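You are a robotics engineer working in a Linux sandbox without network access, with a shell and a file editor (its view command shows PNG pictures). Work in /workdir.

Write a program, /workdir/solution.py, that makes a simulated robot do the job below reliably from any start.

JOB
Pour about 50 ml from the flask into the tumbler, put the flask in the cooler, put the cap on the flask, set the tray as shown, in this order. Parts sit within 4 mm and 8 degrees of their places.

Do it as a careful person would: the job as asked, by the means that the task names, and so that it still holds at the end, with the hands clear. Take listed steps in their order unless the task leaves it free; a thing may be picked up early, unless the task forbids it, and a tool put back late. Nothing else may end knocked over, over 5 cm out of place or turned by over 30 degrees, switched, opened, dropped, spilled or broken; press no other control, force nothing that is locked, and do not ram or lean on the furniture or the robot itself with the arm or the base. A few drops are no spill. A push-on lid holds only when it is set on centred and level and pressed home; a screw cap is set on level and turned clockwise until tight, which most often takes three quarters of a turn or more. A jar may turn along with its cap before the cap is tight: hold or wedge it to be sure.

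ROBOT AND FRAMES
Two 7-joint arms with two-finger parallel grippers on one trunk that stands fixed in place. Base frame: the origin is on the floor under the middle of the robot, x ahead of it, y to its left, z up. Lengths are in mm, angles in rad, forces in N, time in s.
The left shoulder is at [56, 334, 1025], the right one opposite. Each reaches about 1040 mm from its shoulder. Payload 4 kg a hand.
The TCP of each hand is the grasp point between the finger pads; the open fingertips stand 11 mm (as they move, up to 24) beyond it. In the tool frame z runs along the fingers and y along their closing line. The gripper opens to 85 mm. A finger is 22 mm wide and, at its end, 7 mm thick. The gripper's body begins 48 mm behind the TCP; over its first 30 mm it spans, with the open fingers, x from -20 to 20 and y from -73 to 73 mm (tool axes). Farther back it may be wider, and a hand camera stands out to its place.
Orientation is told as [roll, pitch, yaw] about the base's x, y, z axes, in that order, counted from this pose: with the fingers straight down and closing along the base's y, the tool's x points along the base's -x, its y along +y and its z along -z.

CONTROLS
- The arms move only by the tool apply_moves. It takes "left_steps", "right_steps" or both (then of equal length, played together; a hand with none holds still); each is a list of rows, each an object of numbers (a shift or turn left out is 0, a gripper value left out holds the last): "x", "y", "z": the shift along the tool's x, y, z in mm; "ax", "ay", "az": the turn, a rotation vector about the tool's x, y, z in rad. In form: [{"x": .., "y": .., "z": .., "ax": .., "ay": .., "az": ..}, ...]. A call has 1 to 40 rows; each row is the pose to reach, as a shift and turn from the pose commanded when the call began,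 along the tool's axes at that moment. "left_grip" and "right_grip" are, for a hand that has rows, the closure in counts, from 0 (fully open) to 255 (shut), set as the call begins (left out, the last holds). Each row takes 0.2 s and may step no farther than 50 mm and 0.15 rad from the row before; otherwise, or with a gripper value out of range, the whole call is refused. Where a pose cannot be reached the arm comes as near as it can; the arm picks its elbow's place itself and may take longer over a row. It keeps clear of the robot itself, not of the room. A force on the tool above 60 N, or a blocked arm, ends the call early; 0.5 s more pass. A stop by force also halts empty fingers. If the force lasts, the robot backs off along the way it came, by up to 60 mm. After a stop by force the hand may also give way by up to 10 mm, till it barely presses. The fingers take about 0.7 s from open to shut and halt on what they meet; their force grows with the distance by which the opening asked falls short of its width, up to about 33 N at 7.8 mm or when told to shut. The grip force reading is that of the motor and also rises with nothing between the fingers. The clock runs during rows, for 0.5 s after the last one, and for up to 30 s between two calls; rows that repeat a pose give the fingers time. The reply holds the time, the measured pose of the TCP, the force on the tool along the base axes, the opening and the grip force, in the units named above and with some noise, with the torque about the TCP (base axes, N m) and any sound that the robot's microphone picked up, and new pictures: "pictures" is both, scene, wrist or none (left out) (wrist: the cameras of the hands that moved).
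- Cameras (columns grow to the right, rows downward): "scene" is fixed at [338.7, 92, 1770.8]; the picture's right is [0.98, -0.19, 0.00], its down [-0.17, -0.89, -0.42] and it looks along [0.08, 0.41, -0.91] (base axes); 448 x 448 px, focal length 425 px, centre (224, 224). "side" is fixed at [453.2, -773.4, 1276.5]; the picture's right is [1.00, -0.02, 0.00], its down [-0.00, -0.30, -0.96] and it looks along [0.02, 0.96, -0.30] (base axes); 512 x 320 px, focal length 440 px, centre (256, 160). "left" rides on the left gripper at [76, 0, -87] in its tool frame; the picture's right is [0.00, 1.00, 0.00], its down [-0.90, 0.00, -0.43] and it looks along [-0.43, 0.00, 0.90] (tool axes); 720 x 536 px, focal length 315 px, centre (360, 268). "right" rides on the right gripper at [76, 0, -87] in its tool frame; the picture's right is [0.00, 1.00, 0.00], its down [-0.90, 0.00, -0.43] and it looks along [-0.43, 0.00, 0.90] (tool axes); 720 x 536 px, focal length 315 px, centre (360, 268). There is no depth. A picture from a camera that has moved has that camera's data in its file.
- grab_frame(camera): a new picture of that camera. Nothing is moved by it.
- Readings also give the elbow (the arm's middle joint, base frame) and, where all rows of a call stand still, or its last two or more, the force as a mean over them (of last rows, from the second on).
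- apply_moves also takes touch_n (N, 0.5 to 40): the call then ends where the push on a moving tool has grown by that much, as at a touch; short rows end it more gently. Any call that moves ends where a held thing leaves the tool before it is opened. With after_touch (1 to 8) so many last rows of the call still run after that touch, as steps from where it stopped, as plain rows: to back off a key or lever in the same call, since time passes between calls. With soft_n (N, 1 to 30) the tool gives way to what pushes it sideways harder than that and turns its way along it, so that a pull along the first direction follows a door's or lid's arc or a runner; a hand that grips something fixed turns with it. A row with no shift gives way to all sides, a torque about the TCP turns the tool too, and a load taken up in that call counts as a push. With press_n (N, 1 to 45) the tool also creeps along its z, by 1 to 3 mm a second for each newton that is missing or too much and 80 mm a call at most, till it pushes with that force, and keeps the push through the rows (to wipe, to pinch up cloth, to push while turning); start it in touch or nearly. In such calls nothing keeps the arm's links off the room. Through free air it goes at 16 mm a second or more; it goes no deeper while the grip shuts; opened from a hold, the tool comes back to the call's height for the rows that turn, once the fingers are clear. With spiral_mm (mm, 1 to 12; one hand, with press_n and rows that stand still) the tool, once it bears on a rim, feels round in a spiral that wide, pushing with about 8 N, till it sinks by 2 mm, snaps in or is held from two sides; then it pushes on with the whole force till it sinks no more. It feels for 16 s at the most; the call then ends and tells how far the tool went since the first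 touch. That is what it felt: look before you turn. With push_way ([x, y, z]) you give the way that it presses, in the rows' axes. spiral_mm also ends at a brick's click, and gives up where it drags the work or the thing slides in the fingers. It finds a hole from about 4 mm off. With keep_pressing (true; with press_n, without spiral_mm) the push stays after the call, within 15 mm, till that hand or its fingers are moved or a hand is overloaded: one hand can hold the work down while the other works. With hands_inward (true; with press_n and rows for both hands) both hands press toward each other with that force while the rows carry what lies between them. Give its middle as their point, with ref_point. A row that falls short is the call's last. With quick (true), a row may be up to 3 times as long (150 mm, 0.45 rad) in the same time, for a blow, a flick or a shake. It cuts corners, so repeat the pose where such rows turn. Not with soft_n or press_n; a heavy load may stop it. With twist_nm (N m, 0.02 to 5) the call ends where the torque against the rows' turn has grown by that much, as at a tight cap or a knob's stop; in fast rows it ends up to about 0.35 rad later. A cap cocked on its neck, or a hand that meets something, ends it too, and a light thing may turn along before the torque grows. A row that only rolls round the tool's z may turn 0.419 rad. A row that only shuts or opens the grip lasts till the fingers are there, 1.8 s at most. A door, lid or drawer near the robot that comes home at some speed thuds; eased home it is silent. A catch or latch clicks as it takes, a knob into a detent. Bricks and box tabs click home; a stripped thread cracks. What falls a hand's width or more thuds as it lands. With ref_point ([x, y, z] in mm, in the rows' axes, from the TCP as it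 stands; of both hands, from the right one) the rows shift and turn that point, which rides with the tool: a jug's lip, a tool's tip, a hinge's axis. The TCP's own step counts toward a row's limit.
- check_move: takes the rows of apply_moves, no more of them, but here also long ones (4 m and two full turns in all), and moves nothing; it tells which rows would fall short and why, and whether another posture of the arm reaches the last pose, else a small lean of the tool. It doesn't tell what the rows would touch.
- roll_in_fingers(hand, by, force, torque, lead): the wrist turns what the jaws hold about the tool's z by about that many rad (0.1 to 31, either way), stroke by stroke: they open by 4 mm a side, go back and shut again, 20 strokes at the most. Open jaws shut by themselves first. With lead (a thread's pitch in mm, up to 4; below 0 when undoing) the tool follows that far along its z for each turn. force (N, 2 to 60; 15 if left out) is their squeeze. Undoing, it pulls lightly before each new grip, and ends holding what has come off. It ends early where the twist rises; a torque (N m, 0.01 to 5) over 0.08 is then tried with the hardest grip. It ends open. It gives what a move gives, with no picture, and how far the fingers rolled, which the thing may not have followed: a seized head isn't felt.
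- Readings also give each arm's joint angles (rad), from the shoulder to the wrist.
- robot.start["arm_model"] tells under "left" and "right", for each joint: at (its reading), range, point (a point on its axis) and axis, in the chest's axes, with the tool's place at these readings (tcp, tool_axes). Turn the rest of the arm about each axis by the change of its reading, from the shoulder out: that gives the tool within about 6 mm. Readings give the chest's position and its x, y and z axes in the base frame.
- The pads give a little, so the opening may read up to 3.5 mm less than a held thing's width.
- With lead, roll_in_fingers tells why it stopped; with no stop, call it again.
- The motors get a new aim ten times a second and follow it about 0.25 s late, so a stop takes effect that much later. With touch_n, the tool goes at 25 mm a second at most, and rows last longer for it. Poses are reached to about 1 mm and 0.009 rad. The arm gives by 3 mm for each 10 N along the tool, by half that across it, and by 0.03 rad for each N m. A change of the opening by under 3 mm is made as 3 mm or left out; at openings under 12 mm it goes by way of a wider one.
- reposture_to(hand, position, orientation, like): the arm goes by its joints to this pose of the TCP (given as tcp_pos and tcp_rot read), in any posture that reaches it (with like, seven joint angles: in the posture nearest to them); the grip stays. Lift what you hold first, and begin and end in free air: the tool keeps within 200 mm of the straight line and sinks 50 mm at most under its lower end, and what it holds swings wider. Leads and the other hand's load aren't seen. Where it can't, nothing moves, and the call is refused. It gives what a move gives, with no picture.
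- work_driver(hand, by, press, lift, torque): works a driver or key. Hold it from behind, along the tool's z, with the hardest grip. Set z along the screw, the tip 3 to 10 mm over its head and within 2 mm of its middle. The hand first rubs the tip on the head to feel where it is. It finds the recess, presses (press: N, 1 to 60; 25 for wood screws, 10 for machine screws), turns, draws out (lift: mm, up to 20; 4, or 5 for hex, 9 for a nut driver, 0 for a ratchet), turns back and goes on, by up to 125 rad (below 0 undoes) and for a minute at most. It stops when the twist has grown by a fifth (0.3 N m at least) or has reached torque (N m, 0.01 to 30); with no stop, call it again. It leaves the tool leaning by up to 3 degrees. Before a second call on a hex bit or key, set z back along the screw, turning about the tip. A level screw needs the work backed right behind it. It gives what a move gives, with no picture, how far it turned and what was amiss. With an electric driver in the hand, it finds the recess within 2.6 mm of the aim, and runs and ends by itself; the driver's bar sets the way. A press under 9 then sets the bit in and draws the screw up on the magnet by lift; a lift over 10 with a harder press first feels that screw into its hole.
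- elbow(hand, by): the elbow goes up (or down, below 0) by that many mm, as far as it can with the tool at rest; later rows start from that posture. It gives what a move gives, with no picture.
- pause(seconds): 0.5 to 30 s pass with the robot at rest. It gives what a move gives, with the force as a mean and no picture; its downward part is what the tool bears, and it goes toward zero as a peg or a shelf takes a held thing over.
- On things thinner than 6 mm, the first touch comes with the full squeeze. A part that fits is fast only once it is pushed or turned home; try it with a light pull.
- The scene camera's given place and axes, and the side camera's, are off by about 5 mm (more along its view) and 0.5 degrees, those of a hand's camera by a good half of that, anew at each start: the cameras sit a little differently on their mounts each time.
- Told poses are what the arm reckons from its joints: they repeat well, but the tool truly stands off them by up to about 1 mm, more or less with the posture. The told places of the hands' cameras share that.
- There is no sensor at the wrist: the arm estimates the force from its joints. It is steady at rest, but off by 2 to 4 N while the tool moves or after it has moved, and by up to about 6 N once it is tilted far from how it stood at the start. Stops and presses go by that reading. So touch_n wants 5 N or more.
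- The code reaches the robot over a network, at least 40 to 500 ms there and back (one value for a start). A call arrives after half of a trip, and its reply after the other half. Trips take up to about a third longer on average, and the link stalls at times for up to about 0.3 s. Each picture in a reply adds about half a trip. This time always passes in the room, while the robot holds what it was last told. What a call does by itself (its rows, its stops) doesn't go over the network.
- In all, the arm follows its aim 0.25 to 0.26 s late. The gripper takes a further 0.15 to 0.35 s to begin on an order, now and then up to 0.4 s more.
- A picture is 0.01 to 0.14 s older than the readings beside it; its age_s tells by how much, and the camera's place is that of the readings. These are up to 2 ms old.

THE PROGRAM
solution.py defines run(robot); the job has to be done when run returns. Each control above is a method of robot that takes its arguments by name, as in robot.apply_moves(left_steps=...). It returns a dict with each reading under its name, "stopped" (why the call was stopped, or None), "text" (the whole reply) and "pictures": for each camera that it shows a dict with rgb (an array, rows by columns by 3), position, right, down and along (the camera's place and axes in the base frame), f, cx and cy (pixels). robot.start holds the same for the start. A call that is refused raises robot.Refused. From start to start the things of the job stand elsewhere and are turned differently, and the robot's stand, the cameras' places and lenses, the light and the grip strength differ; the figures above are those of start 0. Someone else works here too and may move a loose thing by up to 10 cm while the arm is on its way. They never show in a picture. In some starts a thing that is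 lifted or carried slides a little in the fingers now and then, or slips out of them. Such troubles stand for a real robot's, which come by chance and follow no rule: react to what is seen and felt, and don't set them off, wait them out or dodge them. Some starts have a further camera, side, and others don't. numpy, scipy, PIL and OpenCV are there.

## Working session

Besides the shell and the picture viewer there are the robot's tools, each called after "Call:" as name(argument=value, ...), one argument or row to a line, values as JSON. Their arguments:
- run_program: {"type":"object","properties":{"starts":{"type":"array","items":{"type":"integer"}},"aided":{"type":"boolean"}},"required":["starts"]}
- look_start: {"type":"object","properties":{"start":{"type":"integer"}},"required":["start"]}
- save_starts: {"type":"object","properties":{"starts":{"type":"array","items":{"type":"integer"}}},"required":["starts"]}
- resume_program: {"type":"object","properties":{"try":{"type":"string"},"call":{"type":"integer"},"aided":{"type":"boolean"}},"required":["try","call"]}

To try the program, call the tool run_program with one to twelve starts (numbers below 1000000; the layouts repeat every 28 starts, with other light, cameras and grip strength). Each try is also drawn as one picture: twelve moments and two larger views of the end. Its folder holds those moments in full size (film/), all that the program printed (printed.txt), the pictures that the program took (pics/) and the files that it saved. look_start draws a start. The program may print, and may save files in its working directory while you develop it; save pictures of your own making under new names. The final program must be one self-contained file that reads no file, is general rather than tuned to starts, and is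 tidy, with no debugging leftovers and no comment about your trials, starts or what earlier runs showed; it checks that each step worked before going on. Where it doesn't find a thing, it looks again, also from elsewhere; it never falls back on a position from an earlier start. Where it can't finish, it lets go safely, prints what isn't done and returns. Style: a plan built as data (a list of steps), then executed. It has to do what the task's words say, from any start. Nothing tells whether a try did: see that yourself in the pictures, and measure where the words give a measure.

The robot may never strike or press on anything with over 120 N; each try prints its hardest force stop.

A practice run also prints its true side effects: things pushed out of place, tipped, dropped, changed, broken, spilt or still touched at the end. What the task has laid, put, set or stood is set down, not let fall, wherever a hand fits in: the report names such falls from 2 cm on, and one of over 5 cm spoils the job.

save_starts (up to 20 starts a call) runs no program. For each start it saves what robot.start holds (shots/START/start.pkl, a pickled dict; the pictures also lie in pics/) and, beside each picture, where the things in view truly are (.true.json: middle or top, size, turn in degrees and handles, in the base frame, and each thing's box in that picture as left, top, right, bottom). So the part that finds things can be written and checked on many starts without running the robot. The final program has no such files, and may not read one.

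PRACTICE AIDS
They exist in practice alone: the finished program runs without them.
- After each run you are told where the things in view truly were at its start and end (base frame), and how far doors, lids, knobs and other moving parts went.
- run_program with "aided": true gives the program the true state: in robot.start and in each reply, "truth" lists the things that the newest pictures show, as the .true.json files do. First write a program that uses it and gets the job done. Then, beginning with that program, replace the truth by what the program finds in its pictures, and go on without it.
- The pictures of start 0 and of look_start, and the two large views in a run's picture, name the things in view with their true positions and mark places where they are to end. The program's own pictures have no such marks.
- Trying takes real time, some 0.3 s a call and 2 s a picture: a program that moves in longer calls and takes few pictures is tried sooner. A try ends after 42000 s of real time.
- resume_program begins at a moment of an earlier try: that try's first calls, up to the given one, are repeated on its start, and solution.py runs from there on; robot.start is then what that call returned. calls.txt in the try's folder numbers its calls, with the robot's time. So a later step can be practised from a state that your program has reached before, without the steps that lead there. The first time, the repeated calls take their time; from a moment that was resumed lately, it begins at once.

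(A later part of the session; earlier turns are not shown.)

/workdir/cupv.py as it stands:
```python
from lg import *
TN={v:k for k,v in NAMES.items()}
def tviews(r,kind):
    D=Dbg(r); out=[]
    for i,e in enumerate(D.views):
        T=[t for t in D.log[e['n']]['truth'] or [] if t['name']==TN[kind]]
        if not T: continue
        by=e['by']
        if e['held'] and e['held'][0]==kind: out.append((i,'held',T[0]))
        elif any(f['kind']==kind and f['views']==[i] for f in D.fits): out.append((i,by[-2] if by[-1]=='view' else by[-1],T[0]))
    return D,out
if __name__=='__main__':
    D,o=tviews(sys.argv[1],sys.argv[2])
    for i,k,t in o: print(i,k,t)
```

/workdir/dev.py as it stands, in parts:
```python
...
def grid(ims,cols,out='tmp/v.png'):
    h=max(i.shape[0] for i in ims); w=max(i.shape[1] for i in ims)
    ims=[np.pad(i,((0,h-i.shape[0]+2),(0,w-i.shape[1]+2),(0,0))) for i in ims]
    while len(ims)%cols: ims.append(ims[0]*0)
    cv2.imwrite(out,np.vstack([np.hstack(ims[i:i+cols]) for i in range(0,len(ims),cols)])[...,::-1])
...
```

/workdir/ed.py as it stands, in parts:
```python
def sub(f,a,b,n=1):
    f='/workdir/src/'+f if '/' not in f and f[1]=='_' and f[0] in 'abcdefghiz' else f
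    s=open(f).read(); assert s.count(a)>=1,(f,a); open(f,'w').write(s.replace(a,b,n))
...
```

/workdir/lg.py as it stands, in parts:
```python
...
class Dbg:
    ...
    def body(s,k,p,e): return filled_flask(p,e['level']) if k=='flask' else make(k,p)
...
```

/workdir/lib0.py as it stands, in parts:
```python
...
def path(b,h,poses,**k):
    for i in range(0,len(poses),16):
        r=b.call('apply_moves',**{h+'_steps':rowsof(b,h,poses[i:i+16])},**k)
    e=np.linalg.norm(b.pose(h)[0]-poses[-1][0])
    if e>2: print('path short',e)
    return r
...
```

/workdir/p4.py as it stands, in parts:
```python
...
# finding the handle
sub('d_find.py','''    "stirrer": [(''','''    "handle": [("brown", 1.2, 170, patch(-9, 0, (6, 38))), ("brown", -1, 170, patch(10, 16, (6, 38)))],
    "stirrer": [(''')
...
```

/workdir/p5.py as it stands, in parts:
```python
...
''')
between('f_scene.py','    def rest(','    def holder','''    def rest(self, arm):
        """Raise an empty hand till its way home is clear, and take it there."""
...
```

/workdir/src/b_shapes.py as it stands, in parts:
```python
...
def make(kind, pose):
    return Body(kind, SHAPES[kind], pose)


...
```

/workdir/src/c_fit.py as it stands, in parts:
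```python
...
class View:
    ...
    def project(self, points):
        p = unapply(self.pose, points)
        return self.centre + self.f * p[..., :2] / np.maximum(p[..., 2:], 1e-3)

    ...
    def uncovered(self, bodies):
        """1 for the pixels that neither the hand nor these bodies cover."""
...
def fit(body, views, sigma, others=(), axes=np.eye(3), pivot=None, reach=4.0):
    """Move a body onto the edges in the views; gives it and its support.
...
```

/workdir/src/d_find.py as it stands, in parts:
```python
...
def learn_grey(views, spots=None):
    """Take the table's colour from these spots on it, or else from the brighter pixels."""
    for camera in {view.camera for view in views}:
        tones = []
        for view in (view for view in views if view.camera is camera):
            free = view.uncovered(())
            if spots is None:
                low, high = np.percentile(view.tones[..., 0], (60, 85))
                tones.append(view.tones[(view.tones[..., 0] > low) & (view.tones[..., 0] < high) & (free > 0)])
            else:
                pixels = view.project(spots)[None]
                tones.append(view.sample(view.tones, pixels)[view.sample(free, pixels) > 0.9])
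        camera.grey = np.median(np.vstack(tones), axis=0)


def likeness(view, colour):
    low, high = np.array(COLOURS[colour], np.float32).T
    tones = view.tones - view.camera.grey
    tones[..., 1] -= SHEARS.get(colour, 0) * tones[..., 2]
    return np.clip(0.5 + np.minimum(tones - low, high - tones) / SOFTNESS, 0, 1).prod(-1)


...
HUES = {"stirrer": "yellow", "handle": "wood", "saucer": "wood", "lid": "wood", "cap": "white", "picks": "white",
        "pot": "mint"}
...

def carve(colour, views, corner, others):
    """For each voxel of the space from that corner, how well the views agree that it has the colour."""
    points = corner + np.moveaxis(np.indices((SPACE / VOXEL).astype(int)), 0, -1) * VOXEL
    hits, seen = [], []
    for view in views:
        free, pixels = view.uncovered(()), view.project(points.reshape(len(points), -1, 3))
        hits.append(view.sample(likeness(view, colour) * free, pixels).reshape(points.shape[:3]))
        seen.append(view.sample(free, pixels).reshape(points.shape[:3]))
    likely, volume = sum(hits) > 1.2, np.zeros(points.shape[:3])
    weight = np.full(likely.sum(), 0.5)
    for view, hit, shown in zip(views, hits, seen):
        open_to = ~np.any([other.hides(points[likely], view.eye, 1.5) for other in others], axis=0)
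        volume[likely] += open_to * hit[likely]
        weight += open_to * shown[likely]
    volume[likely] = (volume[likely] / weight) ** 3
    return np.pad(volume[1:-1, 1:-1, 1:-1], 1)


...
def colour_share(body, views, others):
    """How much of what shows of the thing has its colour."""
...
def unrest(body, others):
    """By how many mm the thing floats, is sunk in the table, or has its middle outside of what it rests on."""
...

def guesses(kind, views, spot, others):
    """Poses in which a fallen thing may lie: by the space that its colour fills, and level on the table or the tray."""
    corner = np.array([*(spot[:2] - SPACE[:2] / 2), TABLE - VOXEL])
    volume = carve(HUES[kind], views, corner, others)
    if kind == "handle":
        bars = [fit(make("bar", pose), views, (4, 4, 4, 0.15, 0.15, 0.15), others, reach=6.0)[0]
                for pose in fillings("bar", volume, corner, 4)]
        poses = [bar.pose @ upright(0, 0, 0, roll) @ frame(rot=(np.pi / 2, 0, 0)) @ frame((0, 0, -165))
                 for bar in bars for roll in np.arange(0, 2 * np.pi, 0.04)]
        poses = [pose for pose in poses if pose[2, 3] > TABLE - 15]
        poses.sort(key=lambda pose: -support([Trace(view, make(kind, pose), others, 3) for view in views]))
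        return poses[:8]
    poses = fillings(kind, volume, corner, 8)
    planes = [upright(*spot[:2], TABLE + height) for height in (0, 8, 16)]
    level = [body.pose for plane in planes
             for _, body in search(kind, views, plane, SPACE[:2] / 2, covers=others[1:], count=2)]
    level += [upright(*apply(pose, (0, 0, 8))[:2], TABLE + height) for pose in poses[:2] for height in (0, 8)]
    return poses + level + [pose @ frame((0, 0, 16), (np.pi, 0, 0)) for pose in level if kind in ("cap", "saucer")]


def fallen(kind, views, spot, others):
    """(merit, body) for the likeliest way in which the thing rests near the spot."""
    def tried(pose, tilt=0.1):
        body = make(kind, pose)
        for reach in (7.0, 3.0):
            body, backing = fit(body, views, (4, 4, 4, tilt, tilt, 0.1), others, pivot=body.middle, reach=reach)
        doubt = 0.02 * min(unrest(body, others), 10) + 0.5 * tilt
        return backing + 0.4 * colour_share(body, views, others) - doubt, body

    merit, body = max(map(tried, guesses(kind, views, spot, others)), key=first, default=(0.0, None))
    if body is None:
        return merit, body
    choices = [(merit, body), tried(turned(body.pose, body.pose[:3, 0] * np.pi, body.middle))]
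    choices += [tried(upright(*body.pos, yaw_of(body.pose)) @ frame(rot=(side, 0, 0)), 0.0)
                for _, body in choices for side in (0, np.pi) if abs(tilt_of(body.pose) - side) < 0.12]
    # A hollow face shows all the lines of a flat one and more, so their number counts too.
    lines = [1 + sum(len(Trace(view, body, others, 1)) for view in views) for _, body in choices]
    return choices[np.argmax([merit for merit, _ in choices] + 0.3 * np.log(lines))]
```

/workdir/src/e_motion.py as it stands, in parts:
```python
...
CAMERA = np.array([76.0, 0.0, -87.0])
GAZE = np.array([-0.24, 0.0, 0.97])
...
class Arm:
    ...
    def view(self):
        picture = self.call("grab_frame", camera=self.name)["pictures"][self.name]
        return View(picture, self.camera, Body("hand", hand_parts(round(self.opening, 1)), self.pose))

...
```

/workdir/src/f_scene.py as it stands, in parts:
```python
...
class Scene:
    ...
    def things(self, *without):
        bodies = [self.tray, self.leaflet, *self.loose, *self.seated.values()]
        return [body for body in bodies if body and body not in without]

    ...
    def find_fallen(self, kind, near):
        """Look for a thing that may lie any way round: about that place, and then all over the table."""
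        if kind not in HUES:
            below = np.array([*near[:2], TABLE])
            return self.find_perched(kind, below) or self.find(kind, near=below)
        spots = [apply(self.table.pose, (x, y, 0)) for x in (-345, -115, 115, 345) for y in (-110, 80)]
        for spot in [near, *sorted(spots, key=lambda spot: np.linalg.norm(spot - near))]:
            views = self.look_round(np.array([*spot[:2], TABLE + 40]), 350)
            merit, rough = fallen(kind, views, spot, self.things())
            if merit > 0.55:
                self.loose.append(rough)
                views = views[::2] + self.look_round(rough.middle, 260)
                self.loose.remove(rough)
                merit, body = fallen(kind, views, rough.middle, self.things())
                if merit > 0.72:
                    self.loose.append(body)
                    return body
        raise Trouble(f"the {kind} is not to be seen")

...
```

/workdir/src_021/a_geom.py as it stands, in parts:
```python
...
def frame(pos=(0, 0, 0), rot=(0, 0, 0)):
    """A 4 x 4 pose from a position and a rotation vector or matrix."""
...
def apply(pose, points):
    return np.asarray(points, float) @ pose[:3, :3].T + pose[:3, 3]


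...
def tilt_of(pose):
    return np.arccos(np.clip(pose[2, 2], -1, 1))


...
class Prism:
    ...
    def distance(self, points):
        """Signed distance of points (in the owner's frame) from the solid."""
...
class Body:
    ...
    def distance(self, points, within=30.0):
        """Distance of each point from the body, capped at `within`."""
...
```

Call:
run_program(
  starts=[10,0,8],
  aided=true,
)

```text
start 10: the program ran to its end; ended at 3980 s after 1661 calls; force stops 0; side effects: none; picture: runs/025_start10/film.png
truly, at the start (base frame, mm): flask middle [527.0, -320.0, 809.0], turned -179.0 degrees; tumbler middle [533.0, -241.0, 774.0], turned -3.0 degrees; cooler top [660.0, -97.0, 748.0], turned 90.0 degrees; bamboo drinks tray middle [620.0, -45.0, 760.0], turned -90.0 degrees; wooden saucer middle [477.0, 100.0, 748.0], turned -19.0 degrees; wooden saucer middle [579.0, 157.0, 748.0], turned -63.0 degrees; blue tea cup middle [789.0, 286.0, 774.0], turned 130.0 degrees; drink stirrer middle [576.0, 270.0, 799.0], turned -90.0 degrees; drink stirrer middle [624.0, 270.0, 799.0], turned -90.0 degrees; smoked plum pot middle [613.0, -265.0, 758.0], turned 71.0 degrees; toothpick pot middle [557.0, -398.0, 769.0], turned -167.0 degrees; wooden pot lid middle [782.0, -380.0, 755.0], turned 98.0 degrees; carrying handle middle [600.0, 310.0, 833.0], turned -90.0 degrees; cap middle [493.0, -453.0, 748.0], turned -117.0 degrees; handle divider middle [560.0, -545.0, 809.0], turned -90.0 degrees; scrubbing brush middle [415.0, -570.0, 779.0], turned -90.0 degrees
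truly, at the end (base frame, mm): flask middle [659.0, -95.0, 817.0], turned 89.0 degrees; tumbler middle [533.0, -241.0, 774.0], turned -3.0 degrees; cooler top [660.0, -97.0, 748.0], turned 90.0 degrees; bamboo drinks tray middle [620.0, -45.0, 760.0], turned -90.0 degrees; wooden saucer middle [477.0, 100.0, 748.0], turned -19.0 degrees; wooden saucer middle [579.0, 157.0, 748.0], turned -63.0 degrees; blue tea cup middle [789.0, 286.0, 774.0], turned 130.0 degrees; drink stirrer middle [576.0, 270.0, 799.0], turned -90.0 degrees; drink stirrer middle [624.0, 270.0, 799.0], turned -90.0 degrees; smoked plum pot middle [613.0, -265.0, 758.0], turned 71.0 degrees; toothpick pot middle [557.0, -398.0, 769.0], turned -167.0 degrees; wooden pot lid middle [782.0, -380.0, 755.0], turned 98.0 degrees; carrying handle middle [600.0, 310.0, 833.0], turned -90.0 degrees; handle divider middle [560.0, -545.0, 809.0], turned -90.0 degrees; scrubbing brush middle [415.0, -570.0, 779.0], turned -90.0 degrees; folded blue t-shirt middle [435.0, 536.0, 770.0], turned -89.0 degrees
The tumbler holds about 47 ml.
flip cap on the flask 115
cap on the flask: flipped; trying again
  found cap 157 [701.0, -300.0, 749.0] 180 ([701.0, -301.0, 748.0], 180)
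cap on the flask: the cap is not to be seen; trying again
cap on the flask: the cap is not to be seen; trying again
cap on the flask: the cap is not to be seen; trying again
  found cap 1322 [770.0, -237.0, 793.0] 103 ([707.0, -316.0, 759.0], 90)
cap on the flask: no hand can get at the cap; trying again
Stopped: the cap is not to be seen. Not done: cap on the flask, far saucer, near saucer, cup on the far saucer, tumbler on the near saucer, plum pot, lid on the pot, toothpick pot, far stirrer, near stirrer, handle.
finding t 38 | ml0 | ml45 | ml47 | juice int 39 | flask in  12 0.9

start 0: the program ran to its end; ended at 1279 s after 662 calls; force stops 0; side effects: none; picture: runs/025_start0/film.png
truly, at the start (base frame, mm): flask middle [547.0, 230.0, 809.0], turned 73.0 degrees; tumbler middle [662.0, 232.0, 774.0], turned -140.0 degrees; cooler top [548.0, 475.0, 748.0], turned 133.0 degrees; bamboo drinks tray middle [483.0, 486.0, 760.0], turned -47.0 degrees; wooden saucer middle [249.0, 579.0, 748.0], turned 128.0 degrees; wooden saucer middle [309.0, 650.0, 748.0], turned 89.0 degrees; blue tea cup middle [444.0, 840.0, 774.0], turned 106.0 degrees; drink stirrer middle [214.0, 678.0, 799.0], turned -45.0 degrees; drink stirrer middle [248.0, 711.0, 799.0], turned -45.0 degrees; smoked plum pot middle [615.0, 304.0, 758.0], turned 141.0 degrees; toothpick pot middle [739.0, 219.0, 769.0], turned 117.0 degrees; wooden pot lid middle [814.0, 419.0, 755.0], turned -99.0 degrees; carrying handle middle [203.0, 723.0, 833.0], turned -45.0 degrees; drilled block middle [216.0, 710.0, 756.0], turned 45.0 degrees; cap middle [477.0, 299.0, 748.0], turned -175.0 degrees; folded blue t-shirt middle [-71.0, 757.0, 770.0], turned -44.0 degrees
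truly, at the end (base frame, mm): flask middle [548.0, 474.0, 817.0], turned 133.0 degrees; tumbler middle [386.0, 531.0, 794.0], turned -98.0 degrees; cooler top [548.0, 476.0, 748.0], turned 133.0 degrees; bamboo drinks tray middle [483.0, 487.0, 760.0], turned -47.0 degrees; wooden saucer middle [387.0, 530.0, 756.0], turned 81.0 degrees; wooden saucer middle [448.0, 586.0, 756.0], turned 27.0 degrees; blue tea cup middle [447.0, 586.0, 794.0], turned 14.0 degrees; drink stirrer middle [440.0, 497.0, 802.0], turned 28.0 degrees; drink stirrer middle [476.0, 530.0, 802.0], turned 28.0 degrees; smoked plum pot middle [523.0, 386.0, 766.0], turned 78.0 degrees; toothpick pot middle [597.0, 434.0, 777.0], turned -126.0 degrees; wooden pot lid middle [523.0, 386.0, 794.0], turned 170.0 degrees; carrying handle middle [483.0, 487.0, 836.0], turned -47.0 degrees; cap middle [548.0, 474.0, 881.0], turned -143.0 degrees; leaflet middle [628.0, 635.0, 873.0], turned -45.0 degrees
The tumbler holds about 47 ml.
flip cap on the flask 98
cap on the flask: flipped; trying again
  found cap 153 [524.0, 231.0, 749.0] 180 ([525.0, 231.0, 748.0], 180)
  found cap 245 [684.0, 137.0, 759.0] 88 ([683.0, 136.0, 759.0], 90)
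far saucer: there is no clear way for the hand; trying again
far saucer: the hand did not arrive (stopped in row 4 (left hand): the held thing left the tool; the commanded pose is now the measured one); trying again
  found saucer 338 [309.0, 649.0, 749.0] 0 ([309.0, 649.0, 748.0], 0)
flip lid on the pot 482
lid on the pot: flipped; trying again
  found lid 519 [595.0, 357.0, 760.0] 13 ([596.0, 356.0, 760.0], 13)
finding t 24 | ml0 | ml43 | ml47 | juice int 39 | flask in  12 0.5 | cap on th 202 0.0 | far sauce 105 0.1 | near sauc 21 0.4 | cup on th 22 0.8 | tumbler o 21 0.8 | plum pot 21 0.2 | lid on th 101 0.0 | toothpick 21 0.3 | far stirr 22 0.4 | near stir 21 0.3 | handle 28 0.0

start 8: the program ran to its end; ended at 3179 s after 1226 calls; force stops 0; side effects: none; picture: runs/025_start8/film.png
truly, at the start (base frame, mm): flask middle [118.0, -656.0, 809.0], turned -163.0 degrees; tumbler middle [378.0, -381.0, 774.0], turned 37.0 degrees; cooler top [470.0, -549.0, 748.0], turned 45.0 degrees; bamboo drinks tray middle [479.0, -484.0, 760.0], turned -135.0 degrees; wooden saucer middle [572.0, -290.0, 748.0], turned -147.0 degrees; wooden saucer middle [734.0, -146.0, 748.0], turned -156.0 degrees; blue tea cup middle [661.0, -359.0, 774.0], turned -20.0 degrees; drink stirrer middle [671.0, -256.0, 799.0], turned -135.0 degrees; drink stirrer middle [704.0, -290.0, 799.0], turned -135.0 degrees; smoked plum pot middle [307.0, -638.0, 758.0], turned -123.0 degrees; toothpick pot middle [252.0, -536.0, 769.0], turned -65.0 degrees; wooden pot lid middle [211.0, -745.0, 755.0], turned 149.0 degrees; carrying handle middle [716.0, -245.0, 833.0], turned -135.0 degrees; leaflet middle [644.0, -631.0, 873.0], turned -134.0 degrees
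truly, at the end (base frame, mm): flask middle [470.0, -547.0, 817.0], turned 46.0 degrees; tumbler middle [378.0, -381.0, 774.0], turned 37.0 degrees; cooler top [470.0, -549.0, 748.0], turned 45.0 degrees; bamboo drinks tray middle [479.0, -484.0, 760.0], turned -135.0 degrees; wooden saucer middle [572.0, -290.0, 748.0], turned -147.0 degrees; wooden saucer middle [734.0, -146.0, 748.0], turned -156.0 degrees; blue tea cup middle [661.0, -359.0, 774.0], turned -20.0 degrees; drink stirrer middle [671.0, -256.0, 799.0], turned -135.0 degrees; drink stirrer middle [704.0, -290.0, 799.0], turned -135.0 degrees; smoked plum pot middle [307.0, -638.0, 758.0], turned -123.0 degrees; toothpick pot middle [252.0, -536.0, 769.0], turned -65.0 degrees; wooden pot lid middle [211.0, -745.0, 755.0], turned 149.0 degrees; carrying handle middle [716.0, -245.0, 833.0], turned -135.0 degrees; leaflet middle [644.0, -631.0, 873.0], turned -134.0 degrees; cap middle [414.0, -790.0, 759.0], turned 60.0 degrees
juice into the tumbler: there is no clear way for the hand; trying again
The tumbler holds about 47 ml.
flip cap on the flask 94
cap on the flask: flipped; trying again
  found cap 143 [367.0, -693.0, 748.0] 180 ([366.0, -691.0, 748.0], 180)
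  found cap 259 [609.0, -548.0, 758.0] 107 ([414.0, -790.0, 759.0], 90)
cap on the flask: no hand can get at the cap; trying again
cap on the flask: the hand did not arrive (out of reach); trying again
  found cap 568 [513.0, -702.0, 824.0] 117 ([414.0, -790.0, 759.0], 90)
cap on the flask: no hand can get at the cap; trying again
cap on the flask: the hand did not arrive (out of reach); trying again
Stopped: the cap is not to be seen. Not done: cap on the flask, far saucer, near saucer, cup on the far saucer, tumbler on the near saucer, plum pot, lid on the pot, toothpick pot, far stirrer, near stirrer, handle.
finding t 24 | ml0 | ml45 | ml47 | juice int 42 | flask in  12 2.1
```

```bash
cd /workdir; cat > capv3.py <<'E'
from cupv import *
ims=[]; S=[]
for r,P in (('025_start10',(707,-316,759)),('025_start8',(414,-790,759)),('025_start0',(683,136,759))):
    D=Dbg(r); n0=[e['n'] for e in D.log if 'lay_anew' in e['by'] and 'release' in e['by']][0]
    I=[i for i,e in enumerate(D.views) if e['n']>n0][:4]; print(r,n0,I)
    V=[D.view(i) for i in I]; S.append((r,P,I))
    for v in V:
        x,y=v.project(np.array(P,float)).astype(int); im=np.pad(v.rgb,((50,50),(50,50),(0,0)))[y:y+100,x:x+100]
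        lk=np.pad(likeness(v,'white'),50)[y:y+100,x:x+100]
        ims.append(np.hstack([cv2.resize(np.clip(a*1.3,0,255).astype(np.uint8),None,fx=1.7,fy=1.7,interpolation=cv2.INTER_CUBIC) for a in (im,np.dstack([lk*190]*3))]))
    m,b=fallen('cap',V,np.array(P,float),V[0].things); print(round(m,2),b.middle,np.degrees(tilt_of(b.pose)))
    best=max((fit(make('cap',frame(P,(0,0,a))@frame(rot=(np.pi/2,0,0))@frame((0,0,-8))),V,(3,3,1,.05,.05,.2),V[0].things,pivot=np.array(P,float),reach=6.) for a in np.arange(16)*np.pi/8),key=second)
    print('  true fit',round(best[1],2),best[0].middle,round(colour_share(best[0],V,V[0].things),2),unrest(best[0],V[0].things))
grid(ims,4)
E
python capv3.py
```

```text
025_start10 203 [42, 43, 44, 45]
0.72 [ 795.3  -165.37  827.07] 89.47330382452328
  true fit 0.8 [ 707.28 -315.29  758.52] 0.64 0.0
025_start8 178 [39, 40, 41, 42]
0.59 [ 554.25 -709.93  883.23] 124.44773695077313
  true fit 0.81 [ 414.68 -791.12  758.51] 0.63 0.0
025_start0 196 [39, 40, 41, 42]
0.99 [684.38 136.79 756.75] 87.88118973936317
  true fit 0.79 [684.34 136.65 757.54] 0.64 0.0
```

View /workdir/tmp/v.png

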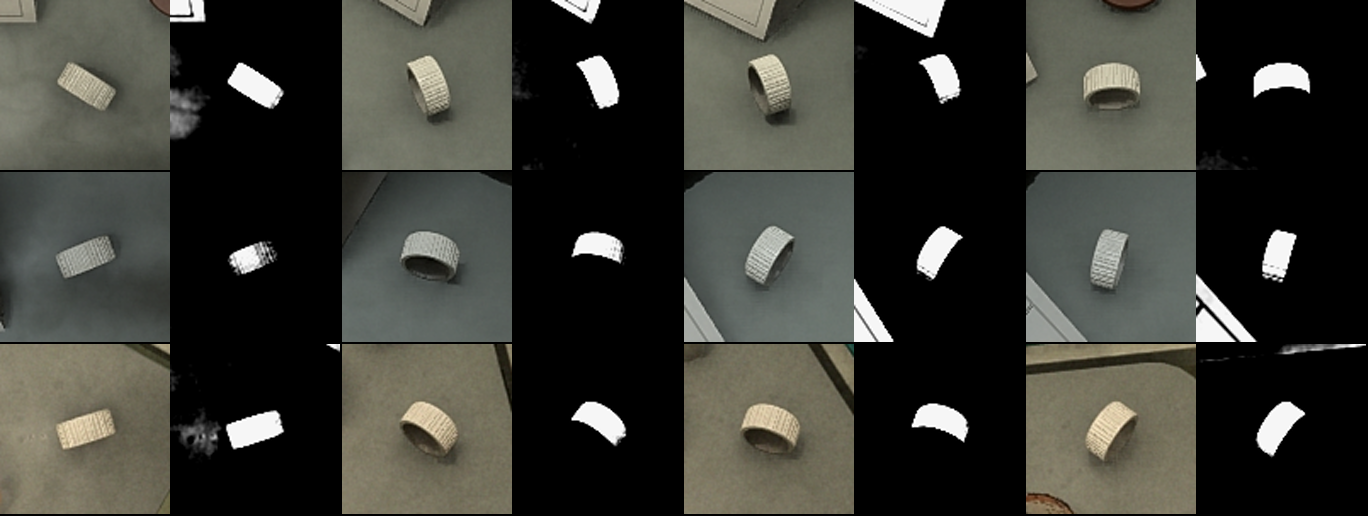

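```bash
cd /workdir; python - <<'E'
from ed import *
sub('d_find.py','''def carve(colour, views, corner, others):''','''def telling(view, colour, others):
    """1 for the pixels in which that colour would tell of a thing; the leaflet is white itself."""
    return view.uncovered(other for other in others if other.kind == "leaflet" and colour == "white")


def carve(colour, views, corner, others):''')
sub('d_find.py','''free, pixels = view.uncovered(()), view.project(points.reshape''','''free, pixels = telling(view, colour, others), view.project(points.reshape''')
sub('d_find.py','''            free = view.uncovered(())
            hits += view''','''            free = telling(view, HUES[body.kind], others)
            hits += view''')
E
cat > ft.py <<'E'
from cupv import *
import multiprocessing as mp
cv2.setNumThreads(1)
def cases(r):
    D=Dbg(r); out=[]; seen=set()
    G={}
    for f in D.fits:
        if f['by']=='tried' and len(f['views'])==6: G[tuple(f['views'])]=f['kind']
    for I,kind in G.items():
        V=D.views[I[0]]; T=[t for i in I for t in D.log[D.views[i]['n']]['truth'] or [] if t['name']==TN[kind]]
        T=[t for t in T if all(k!=kind or np.linalg.norm(make(k,p).middle-t['centre'])>8 for k,p in V['things'])]
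        if not T: continue
        v=D.view(I[0]); c=apply(v.hand.pose,CAMERA+GAZE*350); t=min(T,key=lambda t:np.linalg.norm(c-t['centre']))
        key=(kind,tuple(t['centre']))
        if key in seen or np.abs(c-t['centre'])[:2].max()>140: continue
        seen.add(key); out.append((r,kind,list(range(I[0],I[0]+4)),c,t))
    return out
def job(c):
    r,kind,I,spot,t=c; D=Dbg(r); V=[D.view(i) for i in I]
    m,b=fallen(kind,V,spot,V[0].things)
    if b is None: return c,0,99,0
    return c,m,np.linalg.norm(b.middle-t['centre']),np.degrees(tilt_of(b.pose))
if __name__=='__main__':
    R=[r for r in sorted(os.listdir('runs')) if r[:3]>='019' and os.path.exists(f'runs/{r}/dbg.pkl')]
    P=mp.Pool(2); C=sum(P.map(cases,R),[]); C=[c for c in C if c[1] in sys.argv[1:]]; print(len(C))
    for c,m,e,tl in P.map(job,C): print(c[0],c[1],c[2][0],'m %.2f err %.0f tilt %.0f/%d'%(m,e,tl,c[4]['tilt']),'<<<' if e>6 or abs(tl-c[4]['tilt'])>15 else '')
E
python capv3.py; time python ft.py cap picks saucer lid pot
```

```text
025_start10 203 [42, 43, 44, 45]
0.98 [ 708.75 -316.2   758.76] 81.47559567026836
  true fit 0.8 [ 707.28 -315.29  758.52] 0.64 0.0
025_start8 178 [39, 40, 41, 42]
0.59 [ 501.7  -931.77  846.41] 38.570461524193455
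  true fit 0.81 [ 414.68 -791.12  758.51] 0.63 0.0
025_start0 196 [39, 40, 41, 42]
1.01 [684.33 136.74 757.36] 87.69531710595385
  true fit 0.79 [684.34 136.65 757.54] 0.64 0.0
31
020_start11 cap 21 m 1.06 err 1 tilt 180/180 
020_start11 saucer 322 m 1.27 err 1 tilt 0/0 
020_start11 saucer 347 m 1.22 err 1 tilt 0/0 
020_start11 lid 393 m 1.19 err 0 tilt 0/0 
020_start11 picks 417 m 0.69 err 18 tilt 90/90 <<<
020_start2 cap 27 m 1.22 err 1 tilt 0/0 
020_start2 saucer 51 m 1.28 err 1 tilt 0/0 
020_start2 lid 163 m 1.19 err 1 tilt 0/0 
020_start4 cap 23 m 1.24 err 1 tilt 0/0 
020_start4 saucer 47 m 1.20 err 1 tilt 0/0 
020_start4 saucer 72 m 1.17 err 1 tilt 9/10 
020_start4 lid 118 m 1.20 err 1 tilt 0/0 
020_start4 picks 142 m 0.92 err 1 tilt 0/0 
020_start8 cap 21 m 1.20 err 2 tilt 0/0 
020_start8 saucer 45 m 1.26 err 2 tilt 0/0 
020_start8 saucer 70 m 1.23 err 1 tilt 0/0 
020_start8 lid 116 m 1.16 err 3 tilt 0/0 
020_start8 picks 140 m 1.01 err 3 tilt 94/95 
021_start7 cap 38 m 0.76 err 2 tilt 77/25 <<<
022_start12 picks 125 m 0.76 err 3 tilt 9/23 
022_start7 picks 156 m 0.70 err 6 tilt 3/25 <<<
022_start9 cap 29 m 0.71 err 1 tilt 60/34 <<<
022_start9 picks 166 m 0.76 err 3 tilt 11/23 
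025_start0 cap 21 m 1.03 err 1 tilt 180/180 
025_start0 cap 39 m 1.00 err 2 tilt 88/90 
025_start0 saucer 56 m 1.28 err 1 tilt 0/0 
025_start0 lid 109 m 1.15 err 1 tilt 13/13 
025_start10 cap 24 m 1.06 err 1 tilt 180/180 
025_start10 cap 42 m 1.06 err 1 tilt 90/90 
025_start8 cap 21 m 1.08 err 2 tilt 180/180 
025_start8 cap 39 m 0.59 err 188 tilt 39/90 <<<
real	2m28.170s
user	4m47.100s
sys	0m5.154s
```

```bash
cd /workdir; python - <<'E'
from ed import *
sub('d_find.py','''def carve(colour, views, corner, others):
    """For each voxel of the space from that corner, how well the views agree that it has the colour."""''','''def carve(colour, views, corner, table, others):
    """For each voxel over the table in the space from that corner, how well the views agree that it has the colour."""''')
sub('d_find.py','''    likely, volume = sum(hits) > 1.2, np.zeros(points.shape[:3])
''','''    likely, volume = (sum(hits) > 1.2) & (table.distance(points[:, :, :1]) < 20), np.zeros(points.shape[:3])
''')
sub('d_find.py','def guesses(kind, views, spot, others):','def guesses(kind, views, spot, table, others):')
sub('d_find.py','carve(HUES[kind], views, corner, others)','carve(HUES[kind], views, corner, table, others)')
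sub('d_find.py','def fallen(kind, views, spot, others):','def fallen(kind, views, spot, table, others):')
sub('d_find.py','guesses(kind, views, spot, others)), key','guesses(kind, views, spot, table, others)), key')
sub('f_scene.py','fallen(kind, views, spot, self.things())','fallen(kind, views, spot, self.table, self.things())')
sub('f_scene.py','fallen(kind, views, rough.middle, self.things())','fallen(kind, views, rough.middle, self.table, self.things())')
sub('ft.py','fallen(kind,V,spot,V[0].things)',"fallen(kind,V,spot,make('table',D.views[I[0]]['table']),V[0].things)")
E
time python ft.py cap stirrer handle
```

```text
24
020_start11 cap 21 m 1.06 err 1 tilt 180/180 
020_start11 stirrer 462 m 1.16 err 1 tilt 86/88 
020_start11 stirrer 487 m 1.12 err 1 tilt 83/83 
020_start11 handle 512 m 0.58 err 156 tilt 81/86 <<<
020_start2 cap 27 m 1.22 err 1 tilt 0/0 
020_start2 stirrer 222 m 1.15 err 1 tilt 79/79 
020_start2 stirrer 247 m 1.16 err 2 tilt 95/91 
020_start2 handle 272 m 0.50 err 5 tilt 86/89 
020_start4 cap 23 m 1.24 err 1 tilt 0/0 
020_start4 stirrer 167 m 1.13 err 2 tilt 88/88 
020_start4 stirrer 192 m 1.15 err 2 tilt 87/88 
020_start4 handle 229 m 1.08 err 1 tilt 90/90 
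020_start8 cap 21 m 1.20 err 2 tilt 0/0 
020_start8 stirrer 210 m 1.14 err 2 tilt 87/88 
020_start8 handle 291 m 0.72 err 78 tilt 85/143 <<<
021_start10 handle 153 m 1.05 err 1 tilt 56/56 
021_start7 cap 38 m 0.76 err 2 tilt 77/25 <<<
022_start9 cap 29 m 0.71 err 1 tilt 60/34 <<<
025_start0 cap 21 m 1.03 err 1 tilt 180/180 
025_start0 cap 39 m 1.01 err 2 tilt 88/90 
025_start10 cap 24 m 1.06 err 1 tilt 180/180 
025_start10 cap 42 m 1.06 err 1 tilt 90/90 
025_start8 cap 21 m 1.08 err 2 tilt 180/180 
025_start8 cap 39 m 1.01 err 1 tilt 91/90 
real	2m5.594s
user	4m0.635s
sys	0m4.008s
```

```bash
cd /workdir && ls && ls runs | tail -8 && wc -l src/*.py && awk 'length>120' src/*.py | head
```

```text
an.py
ba.py
ba2.py
ba3.py
br.py
c1.py
c10.py
c2.py
c3.py
c4.py
c5.py
c6.py
c7.py
c8.py
c9.py
capv.py
capv2.py
capv3.py
col1.py
coll.py
crop.py
cu.py
cupv.py
d1.py
d2.py
d3.py
d4.py
d5.py
d6.py
d7.py
d8.py
d9.py
dev.py
dp.py
dr.py
dv.py
ed.py
ev.py
ex1.py
ex2.py
ex3.py
fake.py
fe.py
ff.py
fh.py
final_023.py
fl1.py
fl10.py
fl11.py
fl12.py
fl13.py
fl14.py
fl15.py
fl2.py
fl3.py
fl4.py
fl5.py
fl6.py
fl7.py
fl8.py
fl9.py
fs.py
ft.py
gm.py
hc.py
hv1.py
ins.py
jl.py
jl2.py
kq.py
lg.py
lib0.py
meas.py
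mont.py
mv.py
o2.py
off.py
p1.py
p2.py
p3.py
p4.py
p5.py
pics
pr.py
ring.py
rs.py
runs
sh.py
sheet.py
shots
sl.py
solution.py
src
src_012
src_014
src_015
src_016
src_017
src_018
src_020
src_021
start0
t1.py
t2.py
t52.py
t_dbg.py
t_drop.py
t_flip.py
t_move.py
t_perch.py
t_prec.py
t_run.py
t_say.py
t_survey.py
tf.py
tmp
tr.py
truth.py
uw.py
vw.py
wh.py
wh2.py
wr.py
wt.py
023_start232
023_start233
023_start234
023_start235
024_start228
025_start0
025_start10
025_start8
   246 src/a_geom.py
   109 src/b_shapes.py
   236 src/c_fit.py
   266 src/d_find.py
   306 src/e_motion.py
   287 src/f_scene.py
   429 src/g_job.py
   151 src/h_pour.py
    61 src/z_plan.py
  2091 total
```

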